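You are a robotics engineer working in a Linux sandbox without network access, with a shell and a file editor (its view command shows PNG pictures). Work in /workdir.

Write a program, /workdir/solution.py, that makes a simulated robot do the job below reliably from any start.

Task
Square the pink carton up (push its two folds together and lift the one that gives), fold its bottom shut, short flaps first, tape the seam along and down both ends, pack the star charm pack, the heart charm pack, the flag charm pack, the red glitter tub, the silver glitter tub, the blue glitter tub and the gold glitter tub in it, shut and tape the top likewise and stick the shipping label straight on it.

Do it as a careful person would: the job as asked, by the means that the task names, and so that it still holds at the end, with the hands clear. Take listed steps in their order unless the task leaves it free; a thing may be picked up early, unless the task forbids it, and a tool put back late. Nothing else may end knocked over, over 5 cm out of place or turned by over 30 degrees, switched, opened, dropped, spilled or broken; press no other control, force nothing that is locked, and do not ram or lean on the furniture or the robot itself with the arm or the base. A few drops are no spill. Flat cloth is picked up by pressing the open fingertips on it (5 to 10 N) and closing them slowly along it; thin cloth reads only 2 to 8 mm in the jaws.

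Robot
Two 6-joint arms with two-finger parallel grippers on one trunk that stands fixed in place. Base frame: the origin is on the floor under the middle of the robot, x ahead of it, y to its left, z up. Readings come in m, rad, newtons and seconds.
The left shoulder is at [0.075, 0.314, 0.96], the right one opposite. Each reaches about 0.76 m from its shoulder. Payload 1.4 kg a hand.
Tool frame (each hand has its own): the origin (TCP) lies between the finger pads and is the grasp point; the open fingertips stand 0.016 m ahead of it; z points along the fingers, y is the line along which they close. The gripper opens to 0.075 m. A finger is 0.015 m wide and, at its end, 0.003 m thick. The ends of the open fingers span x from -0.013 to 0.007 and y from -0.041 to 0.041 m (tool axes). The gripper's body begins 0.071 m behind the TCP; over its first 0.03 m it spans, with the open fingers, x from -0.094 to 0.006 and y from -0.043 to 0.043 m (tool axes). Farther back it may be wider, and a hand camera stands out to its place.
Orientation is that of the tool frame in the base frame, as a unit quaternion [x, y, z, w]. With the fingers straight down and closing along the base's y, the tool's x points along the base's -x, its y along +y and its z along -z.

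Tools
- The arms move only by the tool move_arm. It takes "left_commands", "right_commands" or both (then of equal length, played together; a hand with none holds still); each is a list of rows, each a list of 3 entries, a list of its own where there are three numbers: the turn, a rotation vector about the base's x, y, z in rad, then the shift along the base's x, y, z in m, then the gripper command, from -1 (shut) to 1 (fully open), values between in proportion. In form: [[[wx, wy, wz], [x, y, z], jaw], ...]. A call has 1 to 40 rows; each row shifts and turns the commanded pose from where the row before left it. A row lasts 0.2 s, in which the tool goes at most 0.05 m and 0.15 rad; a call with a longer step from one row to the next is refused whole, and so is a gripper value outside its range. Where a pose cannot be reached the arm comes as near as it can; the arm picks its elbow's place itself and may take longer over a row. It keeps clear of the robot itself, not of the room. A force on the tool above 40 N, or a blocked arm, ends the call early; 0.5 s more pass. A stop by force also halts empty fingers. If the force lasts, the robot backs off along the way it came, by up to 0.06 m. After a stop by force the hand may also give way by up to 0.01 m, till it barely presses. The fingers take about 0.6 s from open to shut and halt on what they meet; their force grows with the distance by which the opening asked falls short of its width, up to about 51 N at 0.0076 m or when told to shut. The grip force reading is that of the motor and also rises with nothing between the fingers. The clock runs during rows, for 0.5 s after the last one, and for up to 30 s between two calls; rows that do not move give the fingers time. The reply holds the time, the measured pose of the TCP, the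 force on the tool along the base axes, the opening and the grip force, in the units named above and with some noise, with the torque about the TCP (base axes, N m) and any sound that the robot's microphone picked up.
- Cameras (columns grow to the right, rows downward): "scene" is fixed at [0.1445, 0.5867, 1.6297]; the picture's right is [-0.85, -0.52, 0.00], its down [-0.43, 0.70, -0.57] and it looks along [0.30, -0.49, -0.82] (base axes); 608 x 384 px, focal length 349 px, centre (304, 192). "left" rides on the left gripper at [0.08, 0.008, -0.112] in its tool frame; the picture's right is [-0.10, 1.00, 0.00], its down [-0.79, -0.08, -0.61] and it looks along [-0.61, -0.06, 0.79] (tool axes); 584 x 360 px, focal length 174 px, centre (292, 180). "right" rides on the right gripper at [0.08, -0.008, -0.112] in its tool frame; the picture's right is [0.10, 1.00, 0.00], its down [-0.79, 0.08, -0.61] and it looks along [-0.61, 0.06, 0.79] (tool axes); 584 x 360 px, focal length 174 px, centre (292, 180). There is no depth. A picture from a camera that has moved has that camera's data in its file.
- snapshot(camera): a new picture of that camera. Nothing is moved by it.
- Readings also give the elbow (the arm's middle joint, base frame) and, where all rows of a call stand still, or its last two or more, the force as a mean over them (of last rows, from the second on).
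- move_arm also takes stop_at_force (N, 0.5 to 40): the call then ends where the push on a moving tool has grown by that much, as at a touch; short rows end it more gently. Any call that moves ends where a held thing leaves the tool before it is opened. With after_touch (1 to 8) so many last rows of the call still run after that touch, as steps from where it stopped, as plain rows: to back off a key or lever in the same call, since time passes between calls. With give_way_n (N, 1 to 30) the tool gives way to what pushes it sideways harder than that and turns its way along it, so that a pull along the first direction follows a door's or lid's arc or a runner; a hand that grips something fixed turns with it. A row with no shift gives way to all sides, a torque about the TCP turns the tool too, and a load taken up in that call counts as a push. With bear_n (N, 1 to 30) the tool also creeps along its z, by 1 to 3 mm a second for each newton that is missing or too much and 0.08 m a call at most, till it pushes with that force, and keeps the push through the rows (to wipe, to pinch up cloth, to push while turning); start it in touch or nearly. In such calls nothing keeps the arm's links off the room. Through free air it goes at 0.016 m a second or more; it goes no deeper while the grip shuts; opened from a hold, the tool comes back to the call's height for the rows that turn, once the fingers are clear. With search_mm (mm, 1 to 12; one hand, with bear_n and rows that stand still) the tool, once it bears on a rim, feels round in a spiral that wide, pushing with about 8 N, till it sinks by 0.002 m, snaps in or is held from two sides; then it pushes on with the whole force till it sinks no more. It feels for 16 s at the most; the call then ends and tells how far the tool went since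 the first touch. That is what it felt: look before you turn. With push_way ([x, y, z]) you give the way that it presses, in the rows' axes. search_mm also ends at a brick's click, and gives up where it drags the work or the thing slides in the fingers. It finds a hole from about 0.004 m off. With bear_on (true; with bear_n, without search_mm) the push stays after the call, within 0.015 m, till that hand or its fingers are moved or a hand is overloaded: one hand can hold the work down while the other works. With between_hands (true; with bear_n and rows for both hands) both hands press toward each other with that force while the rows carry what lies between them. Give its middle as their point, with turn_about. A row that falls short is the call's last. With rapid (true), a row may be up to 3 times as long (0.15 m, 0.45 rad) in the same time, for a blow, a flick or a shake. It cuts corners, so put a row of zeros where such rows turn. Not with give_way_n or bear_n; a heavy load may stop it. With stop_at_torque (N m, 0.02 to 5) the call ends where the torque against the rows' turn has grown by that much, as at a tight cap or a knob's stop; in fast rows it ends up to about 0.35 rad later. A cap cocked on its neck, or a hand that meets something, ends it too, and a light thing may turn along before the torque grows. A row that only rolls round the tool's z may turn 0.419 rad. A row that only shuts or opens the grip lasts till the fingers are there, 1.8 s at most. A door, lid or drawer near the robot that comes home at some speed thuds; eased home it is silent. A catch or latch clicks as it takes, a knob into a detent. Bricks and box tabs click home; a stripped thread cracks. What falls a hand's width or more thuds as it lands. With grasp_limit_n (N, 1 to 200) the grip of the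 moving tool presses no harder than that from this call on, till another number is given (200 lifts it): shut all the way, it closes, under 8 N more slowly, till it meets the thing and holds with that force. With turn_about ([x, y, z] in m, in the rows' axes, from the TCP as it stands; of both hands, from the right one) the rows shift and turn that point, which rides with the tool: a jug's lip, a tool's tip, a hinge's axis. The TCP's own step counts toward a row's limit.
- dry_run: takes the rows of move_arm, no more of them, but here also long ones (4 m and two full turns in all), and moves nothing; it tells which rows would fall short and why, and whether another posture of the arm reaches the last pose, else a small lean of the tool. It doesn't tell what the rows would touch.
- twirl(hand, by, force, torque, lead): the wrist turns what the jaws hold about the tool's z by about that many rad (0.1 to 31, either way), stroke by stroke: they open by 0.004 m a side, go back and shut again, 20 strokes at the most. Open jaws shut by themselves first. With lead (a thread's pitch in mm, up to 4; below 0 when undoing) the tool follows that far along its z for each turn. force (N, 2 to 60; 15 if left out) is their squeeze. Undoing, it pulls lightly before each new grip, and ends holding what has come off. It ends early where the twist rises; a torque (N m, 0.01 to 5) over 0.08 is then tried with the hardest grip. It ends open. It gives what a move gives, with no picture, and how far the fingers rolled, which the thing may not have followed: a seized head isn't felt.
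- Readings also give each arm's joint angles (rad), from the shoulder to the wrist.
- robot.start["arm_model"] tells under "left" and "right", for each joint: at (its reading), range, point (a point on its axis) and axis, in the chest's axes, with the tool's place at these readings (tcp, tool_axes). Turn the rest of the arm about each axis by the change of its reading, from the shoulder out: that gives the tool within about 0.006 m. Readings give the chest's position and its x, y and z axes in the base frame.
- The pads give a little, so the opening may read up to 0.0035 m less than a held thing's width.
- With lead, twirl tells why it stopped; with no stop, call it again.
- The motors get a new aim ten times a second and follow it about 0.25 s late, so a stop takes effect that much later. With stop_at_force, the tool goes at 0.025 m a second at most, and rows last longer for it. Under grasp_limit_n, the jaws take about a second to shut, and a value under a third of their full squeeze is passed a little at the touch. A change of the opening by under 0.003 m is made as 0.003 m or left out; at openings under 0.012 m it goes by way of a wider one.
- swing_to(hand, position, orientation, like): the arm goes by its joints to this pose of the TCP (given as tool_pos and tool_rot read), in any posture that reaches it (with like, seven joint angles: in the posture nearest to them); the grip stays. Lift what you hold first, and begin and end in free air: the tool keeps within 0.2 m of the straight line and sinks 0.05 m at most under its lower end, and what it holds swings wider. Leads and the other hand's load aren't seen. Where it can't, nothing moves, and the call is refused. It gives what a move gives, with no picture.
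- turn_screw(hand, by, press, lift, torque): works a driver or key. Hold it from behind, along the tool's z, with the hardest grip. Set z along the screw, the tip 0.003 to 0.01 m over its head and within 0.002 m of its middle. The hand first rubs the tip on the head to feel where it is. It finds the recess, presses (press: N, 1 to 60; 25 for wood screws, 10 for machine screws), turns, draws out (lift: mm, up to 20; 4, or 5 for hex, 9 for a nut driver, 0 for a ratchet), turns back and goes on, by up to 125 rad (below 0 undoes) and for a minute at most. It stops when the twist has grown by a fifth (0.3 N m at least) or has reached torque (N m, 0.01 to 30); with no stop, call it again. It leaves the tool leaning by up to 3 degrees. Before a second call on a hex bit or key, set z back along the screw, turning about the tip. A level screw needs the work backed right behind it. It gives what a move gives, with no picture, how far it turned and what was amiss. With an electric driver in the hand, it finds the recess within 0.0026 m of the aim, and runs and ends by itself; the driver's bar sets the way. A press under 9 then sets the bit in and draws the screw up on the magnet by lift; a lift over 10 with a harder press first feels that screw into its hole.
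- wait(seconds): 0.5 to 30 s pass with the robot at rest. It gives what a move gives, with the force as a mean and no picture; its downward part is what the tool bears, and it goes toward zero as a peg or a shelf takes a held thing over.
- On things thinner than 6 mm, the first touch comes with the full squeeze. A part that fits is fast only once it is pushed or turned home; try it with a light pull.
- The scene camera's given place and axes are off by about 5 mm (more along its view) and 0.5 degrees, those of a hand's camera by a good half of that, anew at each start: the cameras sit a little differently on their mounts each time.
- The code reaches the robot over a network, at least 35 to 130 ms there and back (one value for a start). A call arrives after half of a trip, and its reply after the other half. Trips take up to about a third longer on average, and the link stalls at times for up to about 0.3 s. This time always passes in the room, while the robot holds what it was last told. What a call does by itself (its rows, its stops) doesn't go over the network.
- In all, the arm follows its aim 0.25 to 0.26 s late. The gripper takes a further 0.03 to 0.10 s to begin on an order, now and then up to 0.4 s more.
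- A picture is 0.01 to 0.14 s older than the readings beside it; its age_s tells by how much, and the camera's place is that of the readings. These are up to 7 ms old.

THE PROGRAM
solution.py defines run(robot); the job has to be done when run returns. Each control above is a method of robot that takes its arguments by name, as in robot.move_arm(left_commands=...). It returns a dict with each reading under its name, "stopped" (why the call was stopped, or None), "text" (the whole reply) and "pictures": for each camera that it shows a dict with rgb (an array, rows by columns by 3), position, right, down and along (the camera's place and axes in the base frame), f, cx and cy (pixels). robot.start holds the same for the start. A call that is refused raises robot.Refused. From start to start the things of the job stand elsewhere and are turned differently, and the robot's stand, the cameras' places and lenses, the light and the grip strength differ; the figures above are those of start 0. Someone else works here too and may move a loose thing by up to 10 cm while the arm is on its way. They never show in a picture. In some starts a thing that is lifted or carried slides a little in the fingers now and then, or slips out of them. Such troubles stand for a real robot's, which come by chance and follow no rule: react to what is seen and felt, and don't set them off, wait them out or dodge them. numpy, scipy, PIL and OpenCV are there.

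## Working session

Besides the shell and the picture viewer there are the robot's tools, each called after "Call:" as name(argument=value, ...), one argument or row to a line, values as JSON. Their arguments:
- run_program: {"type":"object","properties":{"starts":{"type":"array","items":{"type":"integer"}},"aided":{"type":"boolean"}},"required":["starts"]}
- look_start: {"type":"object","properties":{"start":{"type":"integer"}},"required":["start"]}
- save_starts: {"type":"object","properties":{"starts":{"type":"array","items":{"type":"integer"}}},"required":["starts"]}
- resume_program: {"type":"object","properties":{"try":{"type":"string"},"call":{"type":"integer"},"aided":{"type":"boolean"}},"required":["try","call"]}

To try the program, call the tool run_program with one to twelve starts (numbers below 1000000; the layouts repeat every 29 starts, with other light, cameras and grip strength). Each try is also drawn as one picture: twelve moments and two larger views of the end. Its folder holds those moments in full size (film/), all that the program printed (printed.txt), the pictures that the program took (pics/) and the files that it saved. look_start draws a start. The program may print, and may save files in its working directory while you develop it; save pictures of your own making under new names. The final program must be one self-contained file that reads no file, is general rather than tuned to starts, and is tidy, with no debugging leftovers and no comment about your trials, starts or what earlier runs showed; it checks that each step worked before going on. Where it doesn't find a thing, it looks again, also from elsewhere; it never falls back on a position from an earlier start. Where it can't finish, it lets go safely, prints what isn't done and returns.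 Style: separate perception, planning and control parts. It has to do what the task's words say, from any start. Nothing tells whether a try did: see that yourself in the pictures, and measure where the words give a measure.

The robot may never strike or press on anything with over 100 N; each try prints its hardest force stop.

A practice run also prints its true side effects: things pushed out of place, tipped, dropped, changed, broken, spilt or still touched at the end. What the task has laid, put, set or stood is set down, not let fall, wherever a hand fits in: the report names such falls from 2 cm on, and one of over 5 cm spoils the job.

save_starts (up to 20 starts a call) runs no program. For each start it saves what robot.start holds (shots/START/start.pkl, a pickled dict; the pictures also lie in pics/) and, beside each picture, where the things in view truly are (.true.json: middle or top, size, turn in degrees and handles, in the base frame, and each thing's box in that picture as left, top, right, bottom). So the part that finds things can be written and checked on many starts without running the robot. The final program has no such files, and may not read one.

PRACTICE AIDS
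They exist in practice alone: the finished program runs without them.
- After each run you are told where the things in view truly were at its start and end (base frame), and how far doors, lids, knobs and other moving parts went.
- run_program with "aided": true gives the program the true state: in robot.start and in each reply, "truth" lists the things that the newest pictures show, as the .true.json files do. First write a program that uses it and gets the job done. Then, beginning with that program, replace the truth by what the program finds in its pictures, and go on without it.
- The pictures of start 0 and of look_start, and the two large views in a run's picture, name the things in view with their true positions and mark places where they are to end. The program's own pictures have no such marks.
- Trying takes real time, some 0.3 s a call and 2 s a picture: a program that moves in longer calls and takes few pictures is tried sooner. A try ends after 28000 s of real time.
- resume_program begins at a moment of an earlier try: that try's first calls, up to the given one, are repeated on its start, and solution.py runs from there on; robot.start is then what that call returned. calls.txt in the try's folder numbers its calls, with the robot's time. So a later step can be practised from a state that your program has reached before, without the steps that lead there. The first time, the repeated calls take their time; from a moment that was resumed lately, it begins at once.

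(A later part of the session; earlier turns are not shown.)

```bash
cd /workdir; cat prog/j_folds.py prog/k_tape.py prog/l_turn.py prog/n_label.py
```

```text
from i_carry import *

# ---------------------------------------------------------------------------------------------------------------------
# Control: squaring the carton up, standing it and folding its flaps
# ---------------------------------------------------------------------------------------------------------------------


class Folder(Worker):
    """Works on the open carton. Short flaps are folded while it stands ACROSS the table, long ones at a SLANT."""

    def square(self):
        rig, carton = self.rig, self.scene.carton
        folds = Folds(carton)
        left, right = folds.left(), folds.right()
        angles = [angle for angle in (7, 12, 20, 30, 45, 60, 75, 90, 100) if angle > 90 - carton.lean]
        flat = carton.lean > 80
        ready = shifted(right, HOVER) if flat else folds.lifting(90 - carton.lean, 0.05)[0]
        rig.move({"left": SHUT, "right": jaw_for(Folds.CRADLE)})
        self.go({"left": shifted(left, HOVER), "right": ready})
        expect(self.eyes.carton_stayed(*HANDS), "the carton has moved")
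        rig.track({"left": shifted(left, 0.02 * Z), "right": shifted(right, 0.02 * Z) if flat else ready}, speed=0.12)
        rig.move({"left": shifted(left, -0.008 * Z), "right": shifted(right, -0.008 * Z) if flat else ready}, speed=0.04, hold=1)
        left, inward = rig.pose("left"), -folds.across
        if flat:
            right = shifted(right, rig.lag("right")[2] * Z - 0.008 * Z + 0.024 * folds.across)
            rig.move({"left": (left, -8 * Z), "right": right}, speed=0.05)
            rig.move({"left": (left, 8 * (inward - Z)), "right": (right, -8 * inward)}, speed=0.05, hold=1)
            left = rig.pose("left")
            folds.feel(rig.pose("right"))
            expect(abs(folds.hinge[0] + LONG / 2) < 0.022, "the fingers missed the carton's folds")
            rig.move({"left": (left, 20 * inward - 10 * Z), "right": folds.lifting(2)}, speed=0.05)
        for first in range(0, len(angles), 2):
            lifts = [folds.lifting(angle) for angle in angles[first:first + 2]]
            rig.move({"left": [(left, -(push @ inward) * inward - 8 * Z) for _, push in lifts], "right": lifts}, speed=0.1)
        rig.move({"right": folds.lifting(108)})
        rig.relax("left")
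        rig.move({"left": [shifted(left, 0.012 * (Z - inward)), shifted(left, 0.08 * (Z - inward))]})
        rig.move({"right": [folds.lifting(angle) for angle in (120, 130, 138)]}, speed=0.1)
        rig.move({"right": [folds.lifting(120), folds.lifting(100)[0], shifted(folds.lifting(85)[0], 0.035 * (Z + inward))]}, speed=0.15)
        expect(abs(self.eyes.carton(replace(carton, lean=6.0), lean=15).lean) < 20, "the carton did not stay square")

    def stand(self):
        """Stands the lying carton up by a flap of the end that faces the robot."""
        rig, lying = self.rig, self.scene.carton
        before, around, bent = upper_flap_grip(lying)
        self.go({"left": REST["left"], "right": before}, OPEN)
        expect(self.eyes.carton_stayed("right"), "the carton has moved")
        rig.track({"right": around}, speed=0.1)
        rig.move({"right": [(blend(around, bent, 0.5), 0.0), (bent, SHUT)]}, speed=0.04)
        self.grip("right", SHUT, 0.0005, 0.008, "the carton's flap")
        rig.relax("right")
        goal = Carton(self.scene.bench(), PACKING if lying.floored else ACROSS, lying.lean, floored=lying.floored).folded(right=-20)
        raised, over, down = shifted(bent, 0.1 * Z), standing_grip(goal, 17, 0.03, 0.055), standing_grip(goal, 15, 0, 0.005)
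        rig.move({"right": raised}, speed=0.12)
        rig.track({"right": [frame((raised[:3, 3] + over[:3, 3]) / 2 + [-0.03, 0, 0.04], pointing(0, 30, -10)), over]})
        rig.move({"right": down}, speed=0.04, hold=1)
        self.let_go("right", 0.0, backed(down, 0.04))
        self.eyes.carton(goal, lean=12, loose=SIDES)

    def ramp_down(self, side):
        """Starts a short flap off, bearing on it so steeply that the open carton neither slides nor folds flat."""
        rig, carton = self.rig, self.scene.carton
        start = max(0.0, carton.angle(side))
        ready = shifted(ramping(carton, side, start), 0.012 * Z + 0.004 * hinge_axes(carton, side)[0])
        self.go({"right": shifted(ready, 0.015 * Z)}, SHUT)
        rig.track({"right": ready})
        for angle in (12, 24, 35, 44, 52):
            rig.move({"right": (ramping(carton, side, max(angle, start)), -4 * Z)})
            rig.correct("right", gain=0.5)
        rig.relax("right")
        rig.move({"right": [ramping(carton, side, 35, 0.002), shifted(ramping(carton, side, 20, 0.006), 0.03 * Z)]}, speed=0.12)
        self.eyes.carton(carton.folded(**{side: 28.0}), loose=SIDES)

    def fold_short_flaps(self):
        """Bends both short flaps far inward at once, so that they stay nearly shut."""
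        rig, carton = self.rig, self.scene.carton
        if not carton.floored and min(carton.angle("near"), carton.angle("far")) < 18:
            for side in ("far", "near"):
                self.go({"left": REST["left"]})
                self.ramp_down(side)
            carton = self.scene.carton
        starts = dict(zip(HANDS, (carton.angle("near"), carton.angle("far"))))
        self.go({hand: overbending(carton, hand, starts[hand], 0.035) for hand in HANDS}, SHUT)
        rig.track({hand: overbending(carton, hand, starts[hand], 0.012) for hand in HANDS})
        for angle in (-15, 0, 15, 30, 45, 60, 75, 90, 105, 120, 132, 140)[:-1 if carton.floored else None]:
            if angle > min(starts.values()):
                rig.track({hand: overbending(carton, hand, max(angle, starts[hand] + 5)) for hand in HANDS})
        rig.relax()
        rig.move({hand: [overbending(carton, hand, *at) for at in ((115, 0.002), (80, 0.006), (50, 0.02), (20, 0.03))] for hand in HANDS},
                 speed=0.12)
        carton = self.eyes.carton(carton.folded(near=73, far=73), loose=SIDES)
        expect(min(carton.angle("near"), carton.angle("far")) > 55, "a short flap sprang back")

    def spread(self):
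        """Wedges the open right fingers between the short flaps, bears these down, and steers the carton to its slant."""
        rig, carton = self.rig, self.scene.carton
        self.go({"right": between_flaps(carton, 0.085, 0.0, 25)}, 0.2)
        rig.track({"right": [between_flaps(carton, 0.035), between_flaps(carton, 0.012)]}, speed=0.1)
        rig.move({"right": [between_flaps(carton, 0.007), jaw_for(0.07)]}, hold=1)
        rig.move({"right": [(between_flaps(carton, -0.015), -8 * Z), (between_flaps(carton, -0.036), jaw_for(0.066), -6 * Z)]}, speed=0.04, hold=1)
        goal = replace(carton, place=self.scene.bench(), yaw=SLANT)
        rig.relax("right")
        rig.track({"right": [between_flaps(partway(carton, goal, s), -0.03) for s in np.linspace(0, 1, 5)]}, speed=0.07, turn=0.4)
        rig.move({"right": (between_flaps(goal, -0.036), -3 * Z)}, speed=0.05, hold=1)
        self.eyes.carton(goal.folded(near=105, far=105), ["left"])

    def start_long_flap(self):
        """Bends the left flap in over the short ones while these are held down; it then holds them by itself."""
        rig = self.rig
        self.spread()
        carton = self.scene.carton
        start = carton.angle("left")
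        self.go({"left": flap_grip(carton, start, 0.06)}, 0.2)
        rig.track({"left": flap_grip(carton, start)}, speed=0.1)
        rig.move({"left": flap_grip(carton, start)})
        self.grip("left", SHUT, 0.0005, 0.008, "the long flap")
        for angle in (15, 30, 45):
            rig.track({"left": flap_grip(carton, max(angle, start))})
        rig.relax("right")
        rig.move({"right": [0.0, 0.0, 0.0, between_flaps(carton, 0.03, -0.035, 20), between_flaps(carton, 0.09, -0.045, 25)]})
        self.go({"right": vantage("right", carton, self.scene.solids())})
        for angle in (58, 70):
            rig.track({"left": flap_grip(carton, angle)})
        rig.relax("left")
        rig.move({"left": flap_grip(carton, 36)})
        self.let_go("left", -0.3, flap_grip(carton, 36, 0.06))
        carton = self.eyes.carton(carton.folded(left=30, near=86, far=86), loose=HANDS)
        expect(carton.angle("left") > 22, "the long flap did not go in over the short ones")

    def fold_long_flaps(self):
        """Presses both long flaps shut at once, from opposite sides; they then stay half shut."""
        rig, carton = self.rig, self.scene.carton
        starts = {side: carton.angle(side) - 3 for side in HANDS}
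        self.go({side: shifted(pressing(carton, side, starts[side], 0.035), 0.02 * Z) for side in HANDS}, SHUT)
        rig.track({side: pressing(carton, side, starts[side], 0.012) for side in HANDS})
        for angles in ((38, -3), (48, 6), (60, 9), (74, 9), (86, 9), (93, 9)):
            rig.track({side: (pressing(carton, side, max(angle, starts[side])), flap_push(carton, side, angle, starts[side]))
                       for side, angle in zip(HANDS, angles)})
        for angle in (24, 40, 56, 70, 82, 93):
            push = flap_push(carton, "right", angle, starts["right"])
            rig.move({"left": (pressing(carton, "left", 93), -10 * Z - 0.6 * push * [1, 1, 0]),
                      "right": (pressing(carton, "right", max(angle, starts["right"])), push)})
            rig.correct("right")
        rig.relax()
        rig.move({side: [pressing(carton, side, *at) for at in ((70, 0.003), (48, 0.012), (35, 0.035))] for side in HANDS}, speed=0.1)
        carton = self.eyes.carton(carton.folded(left=42, right=42, near=88, far=88), loose=HANDS)
        expect(min(carton.angle("left"), carton.angle("right")) > 34, "a long flap sprang back")

    def hold_shut(self):
        """Shuts both long flaps with the left fingers, which stay on them."""
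        rig, carton = self.rig, self.scene.carton
        start = min(carton.angle("left"), carton.angle("right"))
        self.go({"left": astride(carton, start, 0.04)[0]}, OPEN)
        rig.track({"left": astride(carton, start, 0.008)[0]}, speed=0.1)
        for angle in (55, 68, 80, 91):
            pose, opening = astride(carton, angle)
            rig.track({"left": (pose, jaw_for(opening), -11 * ramp(angle, start, 90) * Z)}, speed=0.05)
        self.scene.carton = carton.folded(left=90, right=90, near=90, far=90)
from j_folds import *

# ---------------------------------------------------------------------------------------------------------------------
# Control: taping
# ---------------------------------------------------------------------------------------------------------------------


class Taper(Worker):
    """Tapes the seam of the end that is up: the right hand rolls the gun, the left one holds the carton."""

    FORCE, EASED = 5.5, 4.8

    def __init__(self, rig, eyes, gunner, folder):
        super().__init__(rig, eyes)
        self.gunner, self.folder = gunner, folder

    def press(self, seam, station, force):
        self.rig.move({"right": (seam.gun(station) @ self.gunner.held, -force * seam.normal(station))}, speed=0.05)

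    def roll(self, seam, stations):
        """Leads the roller through stations with an even force, following the surface where it is flat."""
        rig, held = self.rig, self.gunner.held
        for station in stations:
            *_, slope, share = station
            for _ in range(3):
                self.press(seam, station, share * (self.EASED if slope == -90 else self.FORCE))
                if share == 1 and slope % 90:
                    break
                if share == 1:
                    expect(abs(seam.feel(station, rig.pose("right") @ inv(held))) < 0.025, "the roller lost the carton")
                    rig.hands["right"].aim = seam.gun(station) @ held
                rig.correct("right", gain=0.5 if share == 1 else 0.8)
                if share == 1 or np.linalg.norm(seam.miss(station, rig.pose("right") @ inv(held))) < 0.006:
                    break

    def prepare(self):
        scene, gunner = self.scene, self.gunner
        self.go({"left": vantage("left", scene.carton, scene.solids())})
        gunner.take_for_taping(scene.working_room())
        self.go({"right": Seam(scene.carton).gun(Seam.READY) @ gunner.held})
        gunner.gauge()
        self.eyes.carton(scene.carton, ["left"], lean=2)
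        self.folder.hold_shut()

    def start(self, seam):
        """Presses the tape's end on the far wall, harder and harder till it is heard to take."""
        rig, held = self.rig, self.gunner.held
        rig.track({"right": [seam.gun(Seam.READY) @ held, seam.gun(Seam.START, 0.015) @ held]}, speed=0.1)
        rig.move({"left": -14 * Z})
        rig.correct("right")
        rig.heard = ""
        for force in (3, 5.5, 7, 8.5, 10):
            self.press(seam, Seam.START, force)
            if force > 3 and "rip" in rig.heard:
                return
        raise Trouble("the tape doesn't take")

    def tape(self):
        rig, scene, gunner = self.rig, self.scene, self.gunner
        carton = scene.carton
        seam = Seam(carton)
        self.start(seam)
        self.roll(seam, [Seam.START] + Seam.RISE)
        rig.relax("left")
        rig.move({"left": [astride(carton, 90, 0.02)[0], (steadying(carton, 0.025), SHUT)]}, speed=0.12)
        rig.correct("left")
        rig.move({"left": [steadying(carton, 0.002), (steadying(carton), -18 * Z)]}, speed=0.05)
        rig.correct("left", gain=0.5)
        self.roll(seam, Seam.RUN + Seam.FALL)
        for last in Seam.CUT:
            self.roll(seam, [last])
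            if "snap" in rig.heard:
                break
        rig.relax()
        rig.move({"right": seam.gun(last, 0.02) @ gunner.held}, speed=0.06)
        rig.move({"left": steadying(carton, 0.05), "right": shifted(seam.gun(last, 0.03), 0.09 * Z) @ gunner.held}, speed=0.12)
        expect("snap" in rig.heard, "the tape was not cut")
        gunner.put(gunner.berth)
        self.eyes.carton(scene.carton, lean=2)
from k_tape import *

# ---------------------------------------------------------------------------------------------------------------------
# Control: turning the carton over
# ---------------------------------------------------------------------------------------------------------------------


class Turner(Worker):
    """Pinches the carton between both hands to turn it round on the table, and to lay it on its side."""

    FORCE, HANDOVER = 12.0, -57.0

    def close(self, pinch):
        rig, carton = self.rig, self.scene.carton
        ready = {hand: T for hand, (T, _) in pinch.poses(carton, 0.025).items()}
        self.go({hand: shifted(T, 0.05 * Z) for hand, T in ready.items()}, SHUT)
        expect(self.eyes.carton_stayed(*HANDS), "the carton has moved")
        rig.track(ready, speed=0.1)
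        rig.track({hand: T for hand, (T, _) in pinch.poses(carton, 0.006).items()}, speed=0.06)
        pinch.half += self.lead(pinch.poses(carton))

    def lead(self, *stages, down=0.0, speed=0.08):
        """Takes the pinch through stages; returns how much farther apart than planned each hand stays."""
        rig = self.rig
        rig.move({hand: [(stage[hand][0], -self.FORCE * stage[hand][1] - down * Z) for stage in stages] for hand in HANDS},
                 speed=speed, turn=0.5)
        wider = np.mean([rig.lag(hand) @ stages[-1][hand][1] for hand in HANDS])
        expect(abs(wider) < 0.014, "the carton has slipped from between the hands")
        for hand, (T, normal) in stages[-1].items():
            rig.hands[hand].aim = shifted(T, wider * normal)
        rig.correct(*HANDS, gain=0.6)
        return wider

    def part(self, stage):
        self.rig.relax()
        self.rig.move({hand: [shifted(T, 0.004 * normal), shifted(T, 0.03 * normal), shifted(T, 0.04 * normal + 0.06 * Z)]
                       for hand, (T, normal) in stage.items()}, speed=0.1)

    def drag(self, pinch, goal):
        carton = self.scene.carton
        for shares in ((0.15, 0.3), (0.5, 0.7), (0.85, 1.0)):
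            self.lead(*(pinch.poses(partway(carton, goal, s)) for s in shares), down=0.7)
        self.scene.carton = goal

    def swivel(self):
        """Turns the carton so far that the right hand can get at its farther end."""
        scene, pinch = self.scene, Pinch(ends=False)
        if scene.carton.yaw > self.HANDOVER + 6:
            self.close(pinch)
            self.drag(pinch, replace(scene.carton, place=scene.bench() - [0.01, 0], yaw=self.HANDOVER))
            self.part(pinch.poses(scene.carton))
            expect(self.eyes.carton(scene.carton, lean=2).yaw < self.HANDOVER + 6, "the carton did not turn")

    def lay_down(self):
        """Lays the carton on its side, with its open top toward the robot."""
        scene, pinch = self.scene, Pinch(ends=True)
        self.close(pinch)
        self.drag(pinch, replace(scene.carton, place=scene.bench(), yaw=ACROSS))
        carton, tilt = scene.carton, Pinch.CARRIED
        lying = Carton(vec(max(0.48, scene.front + 0.17), carton.place[1]), ACROSS, -carton.lean, standing=False, floored=True)
        foot = replace(carton, place=lying.place - (WALL / 2 + FLAP + SHORT / 2 + BOARD) * vec(-sin(ACROSS), cos(ACROSS)))
        self.lead(pinch.poses(carton, lift=0.025), speed=0.05)
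        for s in (1 / 3, 2 / 3, 1):
            self.lead(pinch.poses(partway(carton, foot, s), tilt=s * tilt, lift=0.018))
        self.lead(pinch.poses(foot, tilt=tilt), speed=0.04)
        for tilts in ((52, 58), (65, 72), (79, 85), (90,)):
            self.lead(*(pinch.poses(foot, tilt=tilt) for tilt in tilts), down=1.5, speed=0.05)
        self.part(pinch.poses(foot, tilt=90))
        self.eyes.carton(lying, lean=3)
from m_pack import *

# ---------------------------------------------------------------------------------------------------------------------
# Control: the label
# ---------------------------------------------------------------------------------------------------------------------


class Labeller(Worker):
    """Peels the label off its feeder with the left hand and sticks it on the top, along the seam."""

    def peel(self):
        rig = self.rig
        self.go({"right": vantage("right", self.scene.carton, self.scene.solids())})
        self.eyes.label()
        sticker = Sticker(self.scene)
        expect(sticker.merit > BRUSHING, "the label can't be reached")
        T = sticker.feeder @ sticker.pinch(sticker.dip)
        self.go({"left": backed(T, 0.04)}, jaw_for(0.03))
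        rig.track({"left": backed(T, 0.018)}, speed=0.08)
        rig.track({"left": T}, speed=0.04)
        rig.move({"left": T})
        rig.move({"left": SHUT}, hold=3)
        rig.move({"left": sticker.peeling()}, speed=0.04)
        return sticker

    def stick(self):
        rig, scene, sticker = self.rig, self.scene, self.peel()
        rig.hands["left"].carry([(0, 0, 0.055, 0.045)])
        self.go({"left": sticker.laying(scene.carton)[0]})
        rig.hands["left"].carry()
        expect(not self.eyes.label_on_feeder("right"), "the label has stayed on its feeder")
        carton = self.eyes.carton(scene.carton, ["right"], lean=2)
        self.go({"right": Sticker.pinning(carton, 0.09)}, SHUT)
        for T in sticker.laying(carton):
            rig.track({"left": T}, speed=0.05)
        rig.track({"right": Sticker.pinning(carton, 0.015)}, speed=0.1)
        rig.move({"right": [Sticker.pinning(carton), -7 * Z]}, speed=0.04, hold=1)
        rig.move({"left": (shifted(T, 0.004 * Z), jaw_for(0.014))}, hold=2)
        rig.move({"left": backed(shifted(T, 0.004 * Z), 0.035)}, speed=0.03)
        rig.relax()
        rig.move({"left": shifted(backed(T, 0.05), 0.05 * Z), "right": Sticker.pinning(carton, 0.06)}, speed=0.1)

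    def smooth(self):
        """Strokes the label down, first near its middle and then near its sides."""
        rig, carton = self.rig, self.scene.carton
        self.go({"left": Sticker.stroking(carton, 0.03, 0.04), "right": Sticker.anchoring(carton, 0.04)}, SHUT)
        rig.track({"right": Sticker.anchoring(carton, 0.01)}, speed=0.1)
        rig.move({"right": [Sticker.anchoring(carton), -16 * Z]}, speed=0.04)
        rig.correct("right", gain=0.5)
        for opening in (0.014, 0.042):
            rig.track({"left": (Sticker.stroking(carton, 0.04, 0.015), jaw_for(opening))}, speed=0.12)
            rig.move({"left": [(Sticker.stroking(carton, along), -4.5 * Z) for along in (0.04, -0.046)] +
                              [Sticker.stroking(carton, -0.046, 0.025)]}, speed=0.05)
        rig.relax()
        rig.move({"left": Sticker.stroking(carton, -0.046, 0.05), "right": Sticker.anchoring(carton, 0.05)}, speed=0.1)
        carton = self.eyes.carton(carton, lean=2)
        label = self.eyes.label_on(carton)
        expect(label is not None and abs(wrap(label.yaw - carton.yaw, 180)) < 8, "the label is not seen to lie straight on the carton")
```

```bash
cd /workdir; cat prog/f_poses.py | sed -n 1,330p
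```

```text
from e_routes import *

# ---------------------------------------------------------------------------------------------------------------------
# Planning: where the hands look from, and where things are put
# ---------------------------------------------------------------------------------------------------------------------

REST = {hand: frame((0.3, 0.42 * SIDE[hand], 0.98), pointing(0, 20)) for hand in HANDS}
# Joint values that show the flat carton under widely different turns of each wrist joint.
CALIBRATION = {"left": [(0.72, -0.03, 2.58, -0.67, 1.26, -1.58), (0.38, -0.25, 2.28, 0.17, 0.86, -0.66),
                        (0.14, 0.72, 1.28, 1.02, 0.6, 0.34), (1.02, 0.94, 1.03, 0.26, 1.57, 1.59),
                        (0.5, 0.13, 2.58, -0.6, 1.26, 1.69), (1.03, 0.69, 0.9, 1.17, 2.18, 0.06),
                        (1.14, 1.27, 0.67, 0.06, 2.15, -0.92)],
               "right": [(-0.32, 0.02, 2.58, -0.75, 1.69, -1.56), (-0.66, 0.07, 2.07, 0.48, 1.0, -0.82),
                         (-0.91, 0.63, 1.66, 0.93, 0.44, -0.46), (-0.12, 0.66, 1.41, 1.22, 1.03, 0.39),
                         (1.06, 0.61, 1.61, 0.93, 2.56, -0.74), (0.86, 0.36, 1.88, 0.77, 2.56, 1.1),
                         (0.6, 0.0, 2.57, -0.64, 1.84, 1.56)]}
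OVER_GOODS = [frame((x, 0.12, z), pointing(0, pitch)) for x, z, pitch in ((0.32, 0.92, 0), (0.46, 0.92, 12), (0.56, 0.93, 26))]
OVER_GUN = [frame((x, -0.56, 0.95), pointing(-20, pitch)) for x, pitch in ((0.36, 8), (0.5, 24))]
UNSURVEYED = FURNITURE + [Solid(frame(), (0.2, -1, 0), (1, 1, 0.83)), Solid(frame(), (0.6, -0.6, 0), (1, 0.1, 1.05))]
HOVER = 0.07 * Z
BRUSHING = -0.6
ACROSS, PACKING, SLANT = -85.0, -78.0, -40.0


@dataclass
class Scene:
    """What is known of the table. `goods` holds what stands on it; `gun` is None while it is in the hand."""

    carton: Carton
    goods: dict
    gun: np.ndarray
    label: Thing
    front: float
    clutter: list
    side: float = 0.28
    packed: tuple = ()

    def solids(self, *without):
        """All obstacles but the named ones."""
        named = {"table": [TABLE_TOP], "carton": [self.carton.solid()], "gun": [] if self.gun is None else Gun.solids(self.gun)}
        named.update((kind, [thing.solid()]) for kind, thing in self.goods.items())
        return STAND + self.clutter + [solid for name in named if name not in without for solid in named[name]]

    def bench(self):
        """The place, within reach of both hands, at which the carton is worked on."""
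        return vec(np.clip(self.front + 0.17, 0.445, 0.5), -0.165)

    def handover(self):
        """The place beside the carton at which the left hand sets goods down for the right one."""
        return vec(max(0.38, self.front + 0.06), 0.085)

    def working_room(self):
        """What the carton sweeps as it is turned round and over."""
        return [Solid(upright(self.bench(), 0), (-x, -y, 0), (x, y, 0.2)) for x, y in ((0.15, 0.13), (0.09, 0.165))]

    def missing(self):
        return [kind for kind in GOODS if kind not in self.goods and kind not in self.packed]


def room(hand, *poses):
    return min(ARMS[hand].solve(T)[1] for T in poses)


def spheres_at(hand, T, opening, load=()):
    return balls(hand, ARMS[hand].solve(T)[0], opening, load)


def swept(hand, poses, opening):
    """Boxes round those parts of a hand that come down among the things on the table."""
    low = [ball for T in poses for ball in spheres_at(hand, T, opening) if ball[2] - ball[3] < TABLE + 0.075]
    return [Solid(frame(ball[:3]), -ball[3] - vec(0, 0, 0.012), (ball[3], ball[3], 0.1)) for ball in low]


def merit(hand, poses, solids, opening, enough=0.012):
    """How comfortable poses are: 1 when they are well within reach and clear of the solids, under 0 when they are not.

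    Down to BRUSHING, only the generous wrapping of the hand is in the way, not the hand itself.
    """
    reach = room(hand, *poses) / 0.25 - 0.2
    if reach < 0:
        return reach - 10
    free = min(clearance(spheres_at(hand, T, opening), solids) for T in poses) / enough + 0.4
    return min(reach, 1) * min(free, 1) if free > 0 else free


def eye(target, distance, R):
    """The pose in which a hand's camera sees a point from a distance, clear of its own fingers."""
    return frame(np.asarray(target) - R @ (vec(0.08, 0, -0.112) + distance * vec(-sin(12), 0, cos(12))), R)


def vantage(hand, carton, solids):
    """A pose from which a hand sees the whole carton from its own side."""
    target = np.vstack(carton.parts()).mean(0)
    options = [eye(target, distance, pointing(-SIDE[hand] * yaw, pitch))
               for distance in (0.38, 0.42, 0.34) for pitch in (35, 45, 25) for yaw in (60, 50, 70, 40)]
    return max(options, key=lambda T: merit(hand, [T], solids, 0.075, 0.06))


def opening_for(thing):
    return min(2 * thing.kind.half + 0.024, 0.075)


def hover(T):
    """Above a grasp, and for a slanting one somewhat nearer."""
    return shifted(T, HOVER - 0.02 * T[:3, 2] * [1, 1, 0])


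def comfort(hand, thing, T, solids):
    return merit(hand, [T, hover(T)], solids, opening_for(thing))


def best_grasp(hand, thing, solids):
    """The most comfortable way to take a thing from above by two opposite sides, and its merit.

    Far things are taken with the hand slanting, nearer than by their middle, and if need be a little askew.
    """
    yaws = sorted(wrap(thing.yaw + np.arange(0, 360, thing.kind.symmetry or 15)), key=lambda yaw: abs(yaw + 25 * SIDE[hand]))
    best = -np.inf, None
    for pitch, askew, worth in ((12, 0, 1), (0, 0, 1), (24, 0, 1), (-15, 0, 1), (36, 0, 0.95), (44, 0, 0.9), (50, 0, 0.8),
                                (50, 12, 0.5), (50, -12, 0.5)):
        short = (thing.kind.half - 0.016) * (pitch > 45)
        for yaw in yaws:
            if best[0] < worth:
                T = upright(thing.place, yaw + askew) @ frame((-short, 0, 0.0225), pointing(0, pitch))
                value = comfort(hand, thing, T, solids)
                best = max(best, (min(value, value * worth), T), key=lambda option: option[0])
    return best[::-1]


def best_release(hand, thing, grasp, places, solids, fits):
    """Where among the places a thing held in a grasp is best set down: the thing as it then stands, and the pose."""
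    held, best = inv(upright(thing.place, thing.yaw)) @ grasp, (0.0, None, None)
    for rank, place in enumerate(places):
        worth = 1 - 0.5 * rank / len(places)
        for turn in (0, 15, -15, 30, -30, 45, -45, 60, -60):
            there, T = Thing(thing.kind, place, thing.yaw + turn), upright(place, thing.yaw + turn) @ held
            if best[0] < worth and (value := worth * comfort(hand, there, T, solids)) > best[0]:
                best = max(best, (value * fits(there), there, T), key=lambda option: option[0])
    return best[1:]


def stowing_grasp(thing, solids):
    """The best grasp in which the right hand leans over a thing nearly as it has to inside the carton, and its merit."""
    best = -np.inf, None
    for slack, worth in ((0, 1), (6, 0.8), (-6, 0.8), (11, 0.5), (-11, 0.5)):
        for yaw in thing.yaw + np.arange(0, 360, thing.kind.symmetry or 15):
            if best[0] < worth:
                T = upright(thing.place, yaw) @ frame(Stowage.grip(thing.kind) * Z, pointing(0, slack - Stowage.SLOTS[thing.kind][3]))
                value = comfort("right", thing, T, solids)
                best = max(best, (min(value, value * worth), T), key=lambda option: option[0])
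    return best[::-1]


def access(thing, scene):
    """The merit with which a thing can be taken once the carton stands open for packing."""
    solids = STAND + scene.clutter + [Carton(scene.bench(), PACKING, floored=True).folded(near=-27, far=-27).solid()]
    value = best_grasp("left", thing, solids)[1]
    return value if value > 0.3 else max(value, stowing_grasp(thing, solids)[1])


def footprint(thing):
    return np.array([[*thing.place, TABLE + 0.02, thing.kind.half * (1.3 if thing.kind.symmetry else 1)]])


def free_places(thing, scene, wanted, keep_out):
    """Places on the table with room round them, from the nearest to the one wanted on."""
    places = grid((scene.front + 0.06, -0.1), (scene.front + 0.37, scene.side - 0.045), TABLE + 0.02, 0.015).reshape(-1, 3)
    size = footprint(thing)[0, 3]
    free = np.min([solid.distance(places) for solid in scene.solids("table", thing.kind)], 0) - size
    allowed = np.min([solid.distance(places) for solid in keep_out], 0) > size + 0.008
    cost = np.linalg.norm(places[:, :2] - wanted, axis=1) + 10 * (0.03 - free).clip(0)
    return [places[k, :2] for k in np.argsort(cost) if allowed[k] and free[k] > 0.01][:80]


def gun_grip(way):
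    """The tool in the gun's frame: for carrying with a given pitch, or for taping with the camera over the roll."""
    return frame((-0.055, Gun.HANDLE_Y, -0.006), pointing(180, -28) if way == "taping" else pointing(0, way))


def gun_merit(G, way, scene):
    T = G @ gun_grip(way)
    return merit("right", [T, hover(T)], scene.solids("table", "gun"), 0.06)


def gun_berth(scene, way, taping, keep_out):
    """A place to which the gun can be carried in a grip, out of the way, and if asked for, be taken up for taping."""
    solids, best = scene.solids("table", "gun") + keep_out, (0.1, None)
    dispenser = Solid(upright((scene.front + 0.27, scene.gun[1, 3] - 0.15), 0), (0, -1, 0), (1, 0, 0.1))
    for x, y, yaw in itertools.product(np.arange(0.03, 0.2, 0.02), np.arange(-0.8, -0.42, 0.02), range(-10, 60, 5)):
        G = upright((scene.front + x, y), yaw, Gun.HEIGHT) @ inv(frame(gun_grip(0)[:3, 3] * [1, 1, 0]))
        if room("right", G @ gun_grip("taping" if taping else way)) > 0.2:
            value = min(clearance(Gun.spheres(G), solids + [dispenser]) / 0.03, 1 - 0.3 * gap(G, scene.gun)[0])
            if value > best[0]:
                value *= min(gun_merit(G, grip, scene) for grip in (way, "taping")[:1 + taping])
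                best = (value, G) if value > best[0] else best
    return best[1]


# ---------------------------------------------------------------------------------------------------------------------
# Planning: the hands on the carton
# ---------------------------------------------------------------------------------------------------------------------


def fingertip(p, R, at=(0.0, 0.0)):
    """The pose that brings a point of the fingertips' end to p."""
    return frame(p, R) @ frame(-TIP - vec(*at, 0))


def touching(p, normal, R):
    """The pose in which the shut fingertips touch a surface at p."""
    return fingertip(p - min((TIP_CORNERS - TIP) @ R.T @ normal) * normal, R)


class Folds:
    """Poses at the two folds of the lying carton, by y and z across it; the right fingers cradle theirs as it rises."""

    LEFT, RIGHT, CRADLE, ARM = LONG / 2 + 0.002, -LONG / 2 - SHORT - 0.002, 0.05, SHORT + 0.002

    def __init__(self, carton):
        self.frame = upright(carton.place, carton.yaw + 90)
        self.across, self.hinge = self.frame[:3, 1], vec(-LONG / 2, 0.003)
        self.x, self.pitch, self.ease = np.interp(carton.place[0], [0.35, 0.5], [0.03, -0.02]), 20.0, 0.0
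        while self.pitch < 40 and room("left", shifted(self.left(), HOVER)) < 0.25:
            self.pitch += 2
        while self.ease < 1.2 and room("right", shifted(self.right(), HOVER), self.lifting(60)[0]) < 0.12:
            self.ease += 0.1

    def left(self):
        """The left fingertip on the table beside its fold."""
        return self.frame @ fingertip((self.x, self.LEFT + 0.01, 0), pointing(15, self.pitch, -38), (0.007, -0.003))

    def right(self, y=RIGHT - 0.012, z=0.005, angle=0.0):
        """The corner of the right hand's lower finger at a point: to begin with, as high as the notch in the fold."""
        risen = ramp(angle, 25, 75)
        R = pointing((12 - 8 * self.ease) * (1 - risen), 25 + 2 * self.ease - 10 * risen * (1 - self.ease), self.roll(angle))
        return self.frame @ fingertip((self.x, y, z), R, (-0.008, -self.CRADLE / 2))

    def roll(self, angle):
        return np.interp(angle, [20, 60, 90, 145], vec(35, 45, 45, 20) - self.ease * vec(9, 7, 0, 0))

    def room(self):
        """What the two hands take up beside the folds."""
        return swept("left", [self.left(), shifted(self.left(), 0.02 * self.across)], 0) + \
            swept("right", [self.right(), shifted(self.right(), -0.02 * self.across)], self.CRADLE)

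    def feel(self, T):
        """Takes the place of the hinge from the pose in which the right finger touches its fold."""
        fold = apply(inv(self.frame) @ T, TIP + [-0.008, -self.CRADLE / 2, 0])[1:]
        self.hinge = fold + self.ARM * vec(cos(2), -sin(2))

    def lifting(self, angle, out=0.0):
        """The right hand's pose and push when its wall stands at an angle to the table."""
        fold = self.hinge + self.ARM * vec(-cos(angle), sin(angle))
        risen, roll = ramp(angle, 25, 75), self.roll(angle)
        depth = risen * self.CRADLE / 2 / np.tan(np.radians(max(angle, 90) / 2)) - out
        p = fold + depth * vec(sin(roll), -cos(roll)) - ramp(angle, 60, 90) * self.CRADLE / 2 * vec(cos(roll), sin(roll))
        way = unit(vec(0, *(self.hinge + [LONG, 0] - fold)) if angle <= 100 else vec(0, 0.3, -1))
        return self.right(*p, angle), self.frame[:3, :3] @ way * np.interp(angle, [12, 30, 60, 100, 110], [20, 10, 4, 4, 6])


FLAP_GRIP = frame((-0.055, 0, 0), axes(X, y=-Z))


def upper_flap_grip(carton):
    """Poses in which the right hand takes the near flap of the lying carton's upper wall and bends it up."""
    edge = apply(carton.flap("left"), (0, 0, FLAP))
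    R = rot(Z, carton.yaw + 90) @ rot(Y, 50) @ FLAP_GRIP[:3, :3]
    around = frame(edge + 0.018 * R[:, 2] - 0.02 * R[:, 1], R)
    return backed(around, 0.06), around, frame(edge + 0.02 * R[:, 2] + rot(Z, carton.yaw + 90) @ vec(0.012, 0, 0.05), R)


def standing_grip(carton, flare, inward, rise):
    """The hand on that same flap, now the standing carton's right one."""
    hinge = carton.frame() @ frame((0, inward - SHORT / 2 - BOARD / 2, 0.003 + rise))
    return hinge @ frame(R=rot(Z, -90) @ rot(Y, 90 + flare)) @ FLAP_GRIP


def partway(carton, goal, s):
    return replace(carton, place=carton.place + s * (goal.place - carton.place), yaw=carton.yaw + s * (goal.yaw - carton.yaw))


def hinge_axes(carton, side):
    """A wall's outward normal, and the direction along it that leads away from the robot."""
    F = carton.flap(side, 0)
    return F[:3, 1], F[:3, 0] * np.sign(F[0, 0])


def on_flap(carton, side, angle, R, reach, along, out=0.0):
    """The shut fingertips on a flap's outer face, so far from its hinge and so far along it."""
    F = carton.flap(side, angle)
    return touching(apply(F, (0, BOARD / 2 + out, reach)) + along * hinge_axes(carton, side)[1], F[:3, 1], R)


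def ramping(carton, side, angle, out=0.0):
    """The sloping flank of the right hand's shut fingers on the edge of a short flap: it bears down on it steeply."""
    normal, along = hinge_axes(carton, side)
    R = axes(-Z + 0.36 * (along + normal), x=normal - 0.25 * along * (side == "near"))
    F, flank = carton.flap(side, angle), R @ vec(-sin(43), 0, -cos(43))
    up = flank / np.linalg.norm(flank - (flank @ along) * along) if flank @ F[:3, 1] < 0 else F[:3, 2]
    lift = BOARD / 2 + out + max(0, -0.015 * R[:, 0] @ F[:3, 1])
    return fingertip(apply(F, (0, lift, FLAP - 0.001)) - 0.011 * up, R, (-0.008, 0))


def overbending(carton, hand, angle, out=0.0):
    """A hand's shut fingertips on the short flap at its own side; the hand leans further where it has far to reach."""
    side, lean, forward, offset = ("near", 0.65, 0.53, 0.025) if hand == "left" else ("far", 0.47, 0.32, 0.01)
    normal, along = hinge_axes(carton, side)
    skew = 0.3 if hand == "left" else 0.55 * ramp(angle, 85, 10) * carton.floored
    for ease in np.arange(0, 0.5, 0.02):
        R = axes(-Z - (lean + ease * ramp(angle, 130, 70)) * normal + (forward + ease) * along, x=normal - skew * along)
        T = on_flap(carton, side, angle, R, 0.065, offset, out)
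        if room(hand, T) > 0.25:
            break
    return T


def between_flaps(carton, height, across=-0.025, lean=22):
    """The right hand's fingertips in the gap between the short flaps, opening toward them."""
    return carton.frame() @ fingertip((0, across, height), axes(vec(0, sin(lean), -cos(lean)), x=-Y))


def flap_grip(carton, angle, off=0.0):
    """The left hand gripping the long flap at its side by the near end."""
    F, along = carton.flap("left", angle), carton.frame()[:3, 0]
    z = sin(66) * along - cos(66) * F[:3, 2]
    return frame(apply(F, (0.05 + off) * Z) - (0.088 + 0.3 * off) * along, axes(z, x=-along))


def flap_push(carton, side, angle, rest):
    """The force that holds a long flap at an angle against the spring of its crease."""
```

```bash
cd /workdir; cat prog/d_finders.py; sed -n 60,205p prog/b_things.py
```

```text
from c_sight import *
from scipy.linalg import block_diag

# ---------------------------------------------------------------------------------------------------------------------
# Perception: calibrating the arms on the flat carton, and finding the things of the job
# ---------------------------------------------------------------------------------------------------------------------


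def spread(*deviations):
    return np.diag(np.hstack(deviations) ** 2)


class Optics:
    """Knows where the cameras truly are, and turns pictures into views."""

    # The readings are close to the truth in the middle of the work space; most of their error is in the wrist.
    MIDDLE = vec(0.05, 0.62, 1.52, 0.98, 1.53, 0.2)
    OFFSETS, OFFSET_SPREAD = vec(0, 0.009, 0.006, 0, 0, 0), vec(0.01, 0.007, 0.009, 0.045, 0.03, 0.045)

    def __init__(self, pictures, tools):
        self.given = {hand: inv(tools[hand]) @ camera_pose(pictures[hand]) for hand in HANDS}
        self.biases = {hand: self.bias(hand, np.r_[self.OFFSETS, np.zeros(9)]) for hand in HANDS}
        self.scene = np.eye(4)

    def bias(self, hand, values):
        arm = ARMS[hand]
        error = arm.pose(self.MIDDLE + values[:6] + arm.sag(self.MIDDLE))[:3, 3] - arm.pose(self.MIDDLE)[:3, 3]
        return Bias(arm, self.given[hand] @ twist(values[9:]), values[:6], values[6:9] - error)

    def view(self, camera, picture, opening, arms):
        """`arms` are spheres round those parts of the robot that may be in the way."""
        view = View(camera, picture)
        self.place(view)
        view.hide_balls(arms)
        if camera in HANDS:
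            view.hide(hand_parts(opening), view.pose @ inv(self.biases[camera].mount))
        return view

    def place(self, view):
        if view.camera in HANDS:
            bias = self.biases[view.camera]
            view.pose = bias.true(view.given @ inv(self.given[view.camera])) @ bias.mount
        else:
            view.pose = view.given @ self.scene

    def fit_mount(self, hand, views):
        """The camera's place on the tool, from the outline of the open fingers."""
        bare = [view.above_row(205) for view in views if view.camera == hand]
        fingers = {"black": finger_parts(0.075)}
        return fit_outline(lambda x: (fingers, [self.given[hand] @ twist(x)] * len(bare)), np.zeros(6),
                           spread([0.003] * 3, [0.004] * 3), bare, (14, 7, 3, 2), (1e-5, 1e-5))

    def calibrate(self, views, carton):
        """Fits the errors of both arms and all cameras to many views of the flat carton."""
        start = [*carton.place, np.radians(carton.yaw), *np.zeros(6)]
        priors = [spread(0.02, 0.02, 0.05, 0.005, 0.005, 0.008, [0.009] * 3)]
        for hand in HANDS:
            mount = self.fit_mount(hand, views)
            start += [*self.OFFSETS, 0, 0, 0, *mount.values]
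            priors += [spread(self.OFFSET_SPREAD, [0.0025] * 3), mount.covariance + spread([0.001] * 3, [0.005] * 3)]
        joints = {}
        for view in views:
            if view.camera in HANDS:
                q = ARMS[view.camera].solve(view.given @ inv(self.given[view.camera]))[0]
                joints[view] = q + ARMS[view.camera].sag(q)

        def model(x):
            self.biases = {hand: self.bias(hand, values) for hand, values in zip(HANDS, x[9:].reshape(2, 15))}
            self.scene, poses = twist(x[3:9]), []
            for view in views:
                bias = self.biases.get(view.camera)
                poses.append(shifted(bias.arm.pose(joints[view] + bias.offsets), bias.shift) @ bias.mount if bias
                             else view.given @ self.scene)
            return {"lit pink": replace(carton, place=x[:2], yaw=np.degrees(x[2])).upper_face()}, poses

        fit = fit_outline(model, np.array(start), block_diag(*priors), views, (30, 30, 20, 12, 7, 4, 3, 3))
        for view, pose in zip(views, model(fit.values)[1]):
            view.pose = pose
        return replace(carton, place=fit.values[:2], yaw=np.degrees(fit.values[2])), fit.agreement


def find_thing(views, kind, low, high, taken=(), base=TABLE):
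    """The best match for a kind of thing within an area, and its score."""
    def yaws(first, last, step):
        return np.arange(first, last, step) if kind.symmetry else [0.0]

    height, margin = base + kind.height, kind.half + 0.015
    plan = Plan(views, np.subtract(low, margin), np.add(high, margin), height, 0.002)
    place, yaw, _ = plan.match(kind.zones, kind.shape, yaws(-kind.symmetry / 2, kind.symmetry / 2, 9), taken)
    plan = Plan(views, place - margin - 0.025, place + margin + 0.025, height, 0.001)
    place, yaw, score = plan.match(kind.zones, kind.shape, yaws(yaw - 9, yaw + 10, 1.5), taken)
    return Thing(kind, place, yaw), score


def find_goods(views, kinds, low, high, taken):
    """Those of the goods that are found in an area; the silver tub comes last, as the other tubs' rims resemble it."""
    found = {}
    for kind in sorted(kinds, key=lambda kind: "silver" in kind.name):
        thing, score = find_thing(views, kind, low, high, taken + [other.place for other in found.values()])
        if score > 0.62:
            found[kind] = thing
    return found


def search_carton(views, guess, span, turn):
    """The place and yaw, roughly, at which the carton's shape covers the most pink and the least else."""
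    masks = []
    for view in views:
        pink = view.layer("pink")[0] * view.clear
        masks.append(cv2.resize(2 * pink - view.clear, None, fx=0.25, fy=0.25, interpolation=cv2.INTER_AREA) / (pink.sum() + 500))
    best = -np.inf, guess
    for yaw in guess.yaw + np.arange(-turn, turn + 1, 7.5):
        corners = np.vstack(replace(guess, yaw=yaw).parts())
        for shift in grid((-span, -span), (span + 0.001, span + 0.001), 0.0, 0.02).reshape(-1, 3):
            score = 0
            for view, mask in zip(views, masks):
                hull = cv2.convexHull((view.project(corners + shift).clip(-2e4, 2e4) * 4).astype(np.int32))
                score += mask[cv2.fillConvexPoly(np.zeros(mask.shape, np.uint8), hull, 1, shift=4) > 0].sum()
            if score > best[0]:
                best = score, replace(guess, place=guess.place + shift[:2], yaw=yaw)
    return best[1]


def fit_carton(views, guess, lean=6.0, flaps=15.0):
    """The carton that fits the pink outline best; lean and flaps tell how far those may be from the guess."""
    def carton(x):
        return replace(guess, place=x[:2], yaw=np.degrees(x[2]), lean=np.degrees(x[3]), flaps=tuple(np.degrees(x[4:])))

    start = np.r_[guess.place, np.radians([guess.yaw, guess.lean, *guess.flaps])]
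    prior = spread(0.02, 0.02, np.radians([8, lean, *np.broadcast_to(flaps, 4)]) + 1e-4)
    poses = [view.pose for view in views]
    fit = fit_outline(lambda x: ({"pink": carton(x).parts()}, poses), start, prior, views, (20, 14, 9, 6, 4, 3), (0.0015, 0.004))
    return carton(fit.values), fit


def flap_angle(views, carton, side):
    """The angle at which the edges of a flap, whose cut faces stand out pale, lie best on edges in the pictures."""
    half, angles = (LONG if side in HANDS else SHORT) / 2 - SLOT, np.arange(-45, 96, 1.5)
    edges = [(x, 0, FLAP) for x in np.linspace(0.004 - half, half - 0.004, 30)]
    edges += [(x, BOARD / 2, z) for x in (-half, half) for z in np.linspace(0.025, FLAP - 0.004, 8)]
    points, score = np.array([apply(carton.flap(side, angle), edges) for angle in angles]), 0
    for view in views:
        pixels = view.project(points)
        score = score + ((sample(view.edges(), pixels) - 0.3) * (sample(view.clear, pixels) > 0.99)).sum(1)
    return angles[score.argmax()] - 2


def fit_gun(views, guess, held=False):
    """The gun's pose, from the outlines of its roll and handle; lying on the table it has but three freedoms."""
    prior = spread(0.008, 0.003, 0.008, 0.015, 0.08, 0.015) if held else spread(0.012, 0.012, 1e-4, 1e-4, 1e-4, 0.12)
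    poses = [view.pose for view in views]
    fit = fit_outline(lambda x: (Gun.parts(guess @ twist(x)), poses), np.zeros(6), prior, views, (14, 9, 6, 4, 3))
    return guess @ twist(fit.values), fit


def find_gun(views, low, high):
    """The pose of the gun lying anywhere in an area, and the score of the match."""
    roll, score = find_thing(views, ROLL, low, high)
    plan = Plan(views, roll.place - 0.22, roll.place + 0.22, Gun.HEIGHT + 0.01, 0.003)
    handle = np.array([(x, Gun.HANDLE_Y, 0) for x in np.linspace(-0.14, -0.04, 12)])
    poses = [upright(roll.place, yaw, Gun.HEIGHT) @ frame(-Gun.HUB) for yaw in range(-180, 180, 2)]
    pixels = (np.array([apply(G, handle)[:, :2] for G in poses]) - plan.points[0, 0, :2]) / plan.step
    blue = sample(cv2.GaussianBlur(plan.layer("blue"), (0, 0), 2), pixels[..., ::-1]).mean(1)
    return fit_gun(views, poses[blue.argmax()])[0], min(score, 2 * blue.max())


TABLE_AREA = (0.17, -0.95), (0.9, 0.6)


def survey_table(views, known):
    """The x of the table's front edge, the y of its left one, and boxes round what stands on it besides the known solids."""
    plan = Plan(views, *TABLE_AREA, TABLE, 0.004)
    wood = plan.layer("wood")[:, 70:-70].mean(1)
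    front = plan.points[np.flatnonzero(wood[:80] > 0.5 * wood.max()).max(), 0, 0] + plan.step
    strip = np.log(plan.rgb[abs(plan.points[:, 0, 0] - front - 0.18) < 0.15] + 0.03)
    step = np.linalg.norm(np.median(strip[:, 2:] - strip[:, :-2], 0), axis=1)
    side = plan.points[0, 1 + (step * (plan.points[0, 1:-1, 1] > 0.25)).argmax(), 1]
    cover = np.minimum(plan.layer("not table"), Plan(views, *TABLE_AREA, TABLE + 0.05, plan.step).layer("not table"))
    taken = (cv2.blur(cover, (3, 3)) > 0.4) & (abs(plan.points[..., 0] - front - 0.225) < 0.205) & (plan.points[..., 1] < side)
    for solid in known:
        taken &= solid.distance(plan.points) > 0.012 + min(0.06, 1.1 * (solid.corners()[:, 2].max() - TABLE))
    taken = cv2.morphologyEx(np.uint8(taken), cv2.MORPH_CLOSE, np.ones((3, 3)))
    count, labels = cv2.connectedComponents(cv2.morphologyEx(taken, cv2.MORPH_OPEN, np.ones((5, 5))))
    solids = []
    for blob in (plan.points[labels == label] for label in range(1, count)):
        low, size = blob.min(0), np.ptp(blob, axis=0)
        if size[1] > 0.3 and low[0] > front + 0.3:
            solids.append(Solid(frame(low, rot(Y, 18)), (0, 0, 0), (0.1, size[1], 0.31)))
        elif len(blob) > 80:
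            solids.append(Solid(frame(low), (0, 0, 0), size + (0.075 if low[1] > 0 else 0.1) * Z))
    return front, side, solids
    """The carton. Its frame lies in the rim of the end being worked on, x along the long walls, z out of that end.

    Standing, that end is up and `place` is under its middle; lying, it faces the robot at a yaw of -90 and `place`
    is the middle of the lower wall. `lean` is how far the short walls are from square, nearly 90 when it is flat.
    """

    place: tuple
    yaw: float
    lean: float = 0.0
    standing: bool = True
    floored: bool = False
    flaps: tuple = (0.0, 0.0, 0.0, 0.0)

    def folded(self, **angles):
        return replace(self, flaps=tuple(angles.get(side, angle) for side, angle in zip(SIDES, self.flaps)))

    def angle(self, side):
        return self.flaps[SIDES.index(side)]

    def across(self):
        return vec(sin(self.lean), cos(self.lean), 0)

    def depth(self):
        return WALL + (BOARD / 2 if self.floored else FLAP)

    def frame(self):
        if self.standing:
            return upright(self.place, self.yaw, TABLE + self.depth())
        lower = upright(self.place, self.yaw, TABLE + BOARD) @ frame(R=rot(X, 90))
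        return lower @ frame(self.across() * SHORT / 2 + Z * WALL / 2)

    def hinge(self, side):
        """The frame of a wall's upper hinge in the carton's own: y out of the wall, z along the open flap."""
        sign = 1 if side in ("left", "far") else -1
        if side in ("left", "right"):
            return frame(sign * (self.across() * SHORT / 2 + BOARD / 2 * Y), axes(Z, y=sign * Y))
        normal = sign * np.cross(self.across(), Z)
        return frame(sign * LONG / 2 * X + BOARD / 2 * normal - 0.004 * Z, axes(Z, y=normal))

    def flap(self, side, angle=None):
        """The frame of a flap folded inward by an angle: y out of its outer face, z from its hinge to its edge."""
        return self.frame() @ self.hinge(side) @ frame(R=rot(X, self.angle(side) if angle is None else angle))

    def parts(self):
        """The corners of the walls, of the flaps at the working end and of those at the other, four of each."""
        walls, upper, lower, whole = [], [], [], self.frame()
        for side, angle in zip(SIDES, self.flaps):
            hinge = whole @ self.hinge(side)
            half, height = (LONG / 2, WALL) if side in ("left", "right") else (SHORT / 2, WALL - 0.008)
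            flap = block((SLOT - half, -BOARD / 2, 0), (half - SLOT, BOARD / 2, FLAP))
            walls.append(apply(hinge, block((-half, -BOARD / 2, -height), (half, BOARD / 2, 0))))
            upper.append(apply(hinge @ frame(R=rot(X, angle)), flap))
            lower.append(apply(hinge @ frame(-height * Z, rot(X, 90 if self.floored else 180)), flap))
        return walls + upper + lower

    def upper_face(self):
        """The faces that are up while the carton lies flat."""
        return [part[[2, 3, 6, 7]] for part in self.parts()[::2]]

    def solid(self):
        """A box round the carton; a little wider where it stands open, as a hand may catch under a flap."""
        points = apply(inv(self.frame()), np.vstack(self.parts()))
        margin = vec(0.012, 0.012, 0) * (min(self.flaps) < -20)
        return Solid(self.frame(), points.min(0) - margin, points.max(0) + margin)


def disc(u, v):
    return np.hypot(u, v)


def square(u, v):
    return np.maximum(abs(u), abs(v))


def oblong(u, v):
    return np.maximum(abs(u) - 0.015, abs(v))


@dataclass(frozen=True)
class Kind:
    """A thing that is known by its top: its height, half its width, and rings (from, to, colour) round its middle."""

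    name: str
    height: float
    half: float
    shape: object
    zones: tuple
    symmetry: float = 0.0


def pack(name, ground, emblem):
    zones = (-1, 0.008, emblem), (0.018, 0.0235, ground), (0.0235, 0.0265, "edge"), (0.027, 0.032, "not " + ground)
    return Kind(name + " charm pack", 0.026, 0.025, square, zones, 90.0)


def tub(name, lid):
    zones = (0.009, 0.015, lid), (0.017, 0.02, "pale"), (0.019, 0.022, "edge"), (0.023, 0.028, "not pale")
    return Kind(name + " glitter tub", 0.036, 0.02, disc, zones + ((0.021, 0.026, "not " + lid),))


GOODS = (pack("star", "teal", "pale"), pack("heart", "cream", "red"), pack("flag", "charcoal", "red"),
         tub("red", "red"), tub("silver", "white"), tub("blue", "blue"), tub("gold", "yellow"))
LABEL = Kind("shipping label", 0.075, 0.045, oblong,
             ((-1, 0.022, "pale"), (0.025, 0.029, "white"), (0.0285, 0.0315, "edge"), (0.032, 0.038, "not pale")), 180.0)
ROLL = Kind("tape roll", 0.053, 0.051, disc, ((0.01, 0.027, "blue"), (0.036, 0.048, "orange"), (0.049, 0.053, "edge")))


@dataclass(frozen=True)
class Thing:
    kind: Kind
    place: np.ndarray
    yaw: float = 0.0

    def solid(self):
        half = self.kind.half
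        return Solid(upright(self.place, self.yaw), (-half, -half, 0), (half, half, self.kind.height))


def feeder(label):
    """The box that holds the label out toward the robot, and the label's free end."""
    T = upright(label.place, wrap(label.yaw, 180))
    return [Solid(T, (-0.022, -0.053, 0), (0.1, 0.053, LABEL.height)), Solid(T, (-0.046, -0.031, 0.068), (0, 0.031, 0.08))]


class Gun:
    """The tape gun in its own frame: x from the handle toward the roller, z along the roll's axis, up as it lies."""

    HEIGHT, WEIGHT, WIDTH = TABLE + 0.029, 3.6, 0.023
    HUB, ROLLER, BALANCE, HANDLE_Y = vec(0.038, 0.01, 0), vec(0.1435, -0.0525, 0), vec(0.03, 0, 0), -0.017
    BALLS = np.array([(0.036, 0.0115, 0, 0.058), (0.135, -0.045, 0, 0.034), (0.09, -0.02, 0, 0.04),
                      *[(x, -0.017, 0, 0.02) for x in (-0.05, -0.08, -0.11, -0.14)]])
    ROLL, CORE = drum(HUB, 0.054, -0.027, 0.023), drum(HUB, 0.0365, 0.0225, 0.023)
    HANDLE = np.vstack([block((-0.152, -0.017 - y, -z), (-0.024, -0.017 + y, z)) for y, z in ((0.011, 0.01), (0.005, 0.016))])

    @classmethod
    def parts(cls, G):
        return {"orange": [apply(G, cls.ROLL)], "blue": [apply(G, cls.CORE), apply(G, cls.HANDLE)]}

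    @classmethod
    def spheres(cls, G):
        return np.column_stack([apply(G, cls.BALLS[:, :3]), cls.BALLS[:, 3]])

    @staticmethod
    def solids(G):
        return [Solid(G, (-0.016, -0.04, -0.029), (0.088, 0.063, 0.029)), Solid(G, (0.08, -0.063, -0.029), (0.154, 0, 0.029)),
                Solid(G, (-0.153, -0.029, -0.029), (0.0, -0.005, 0.017))]
```

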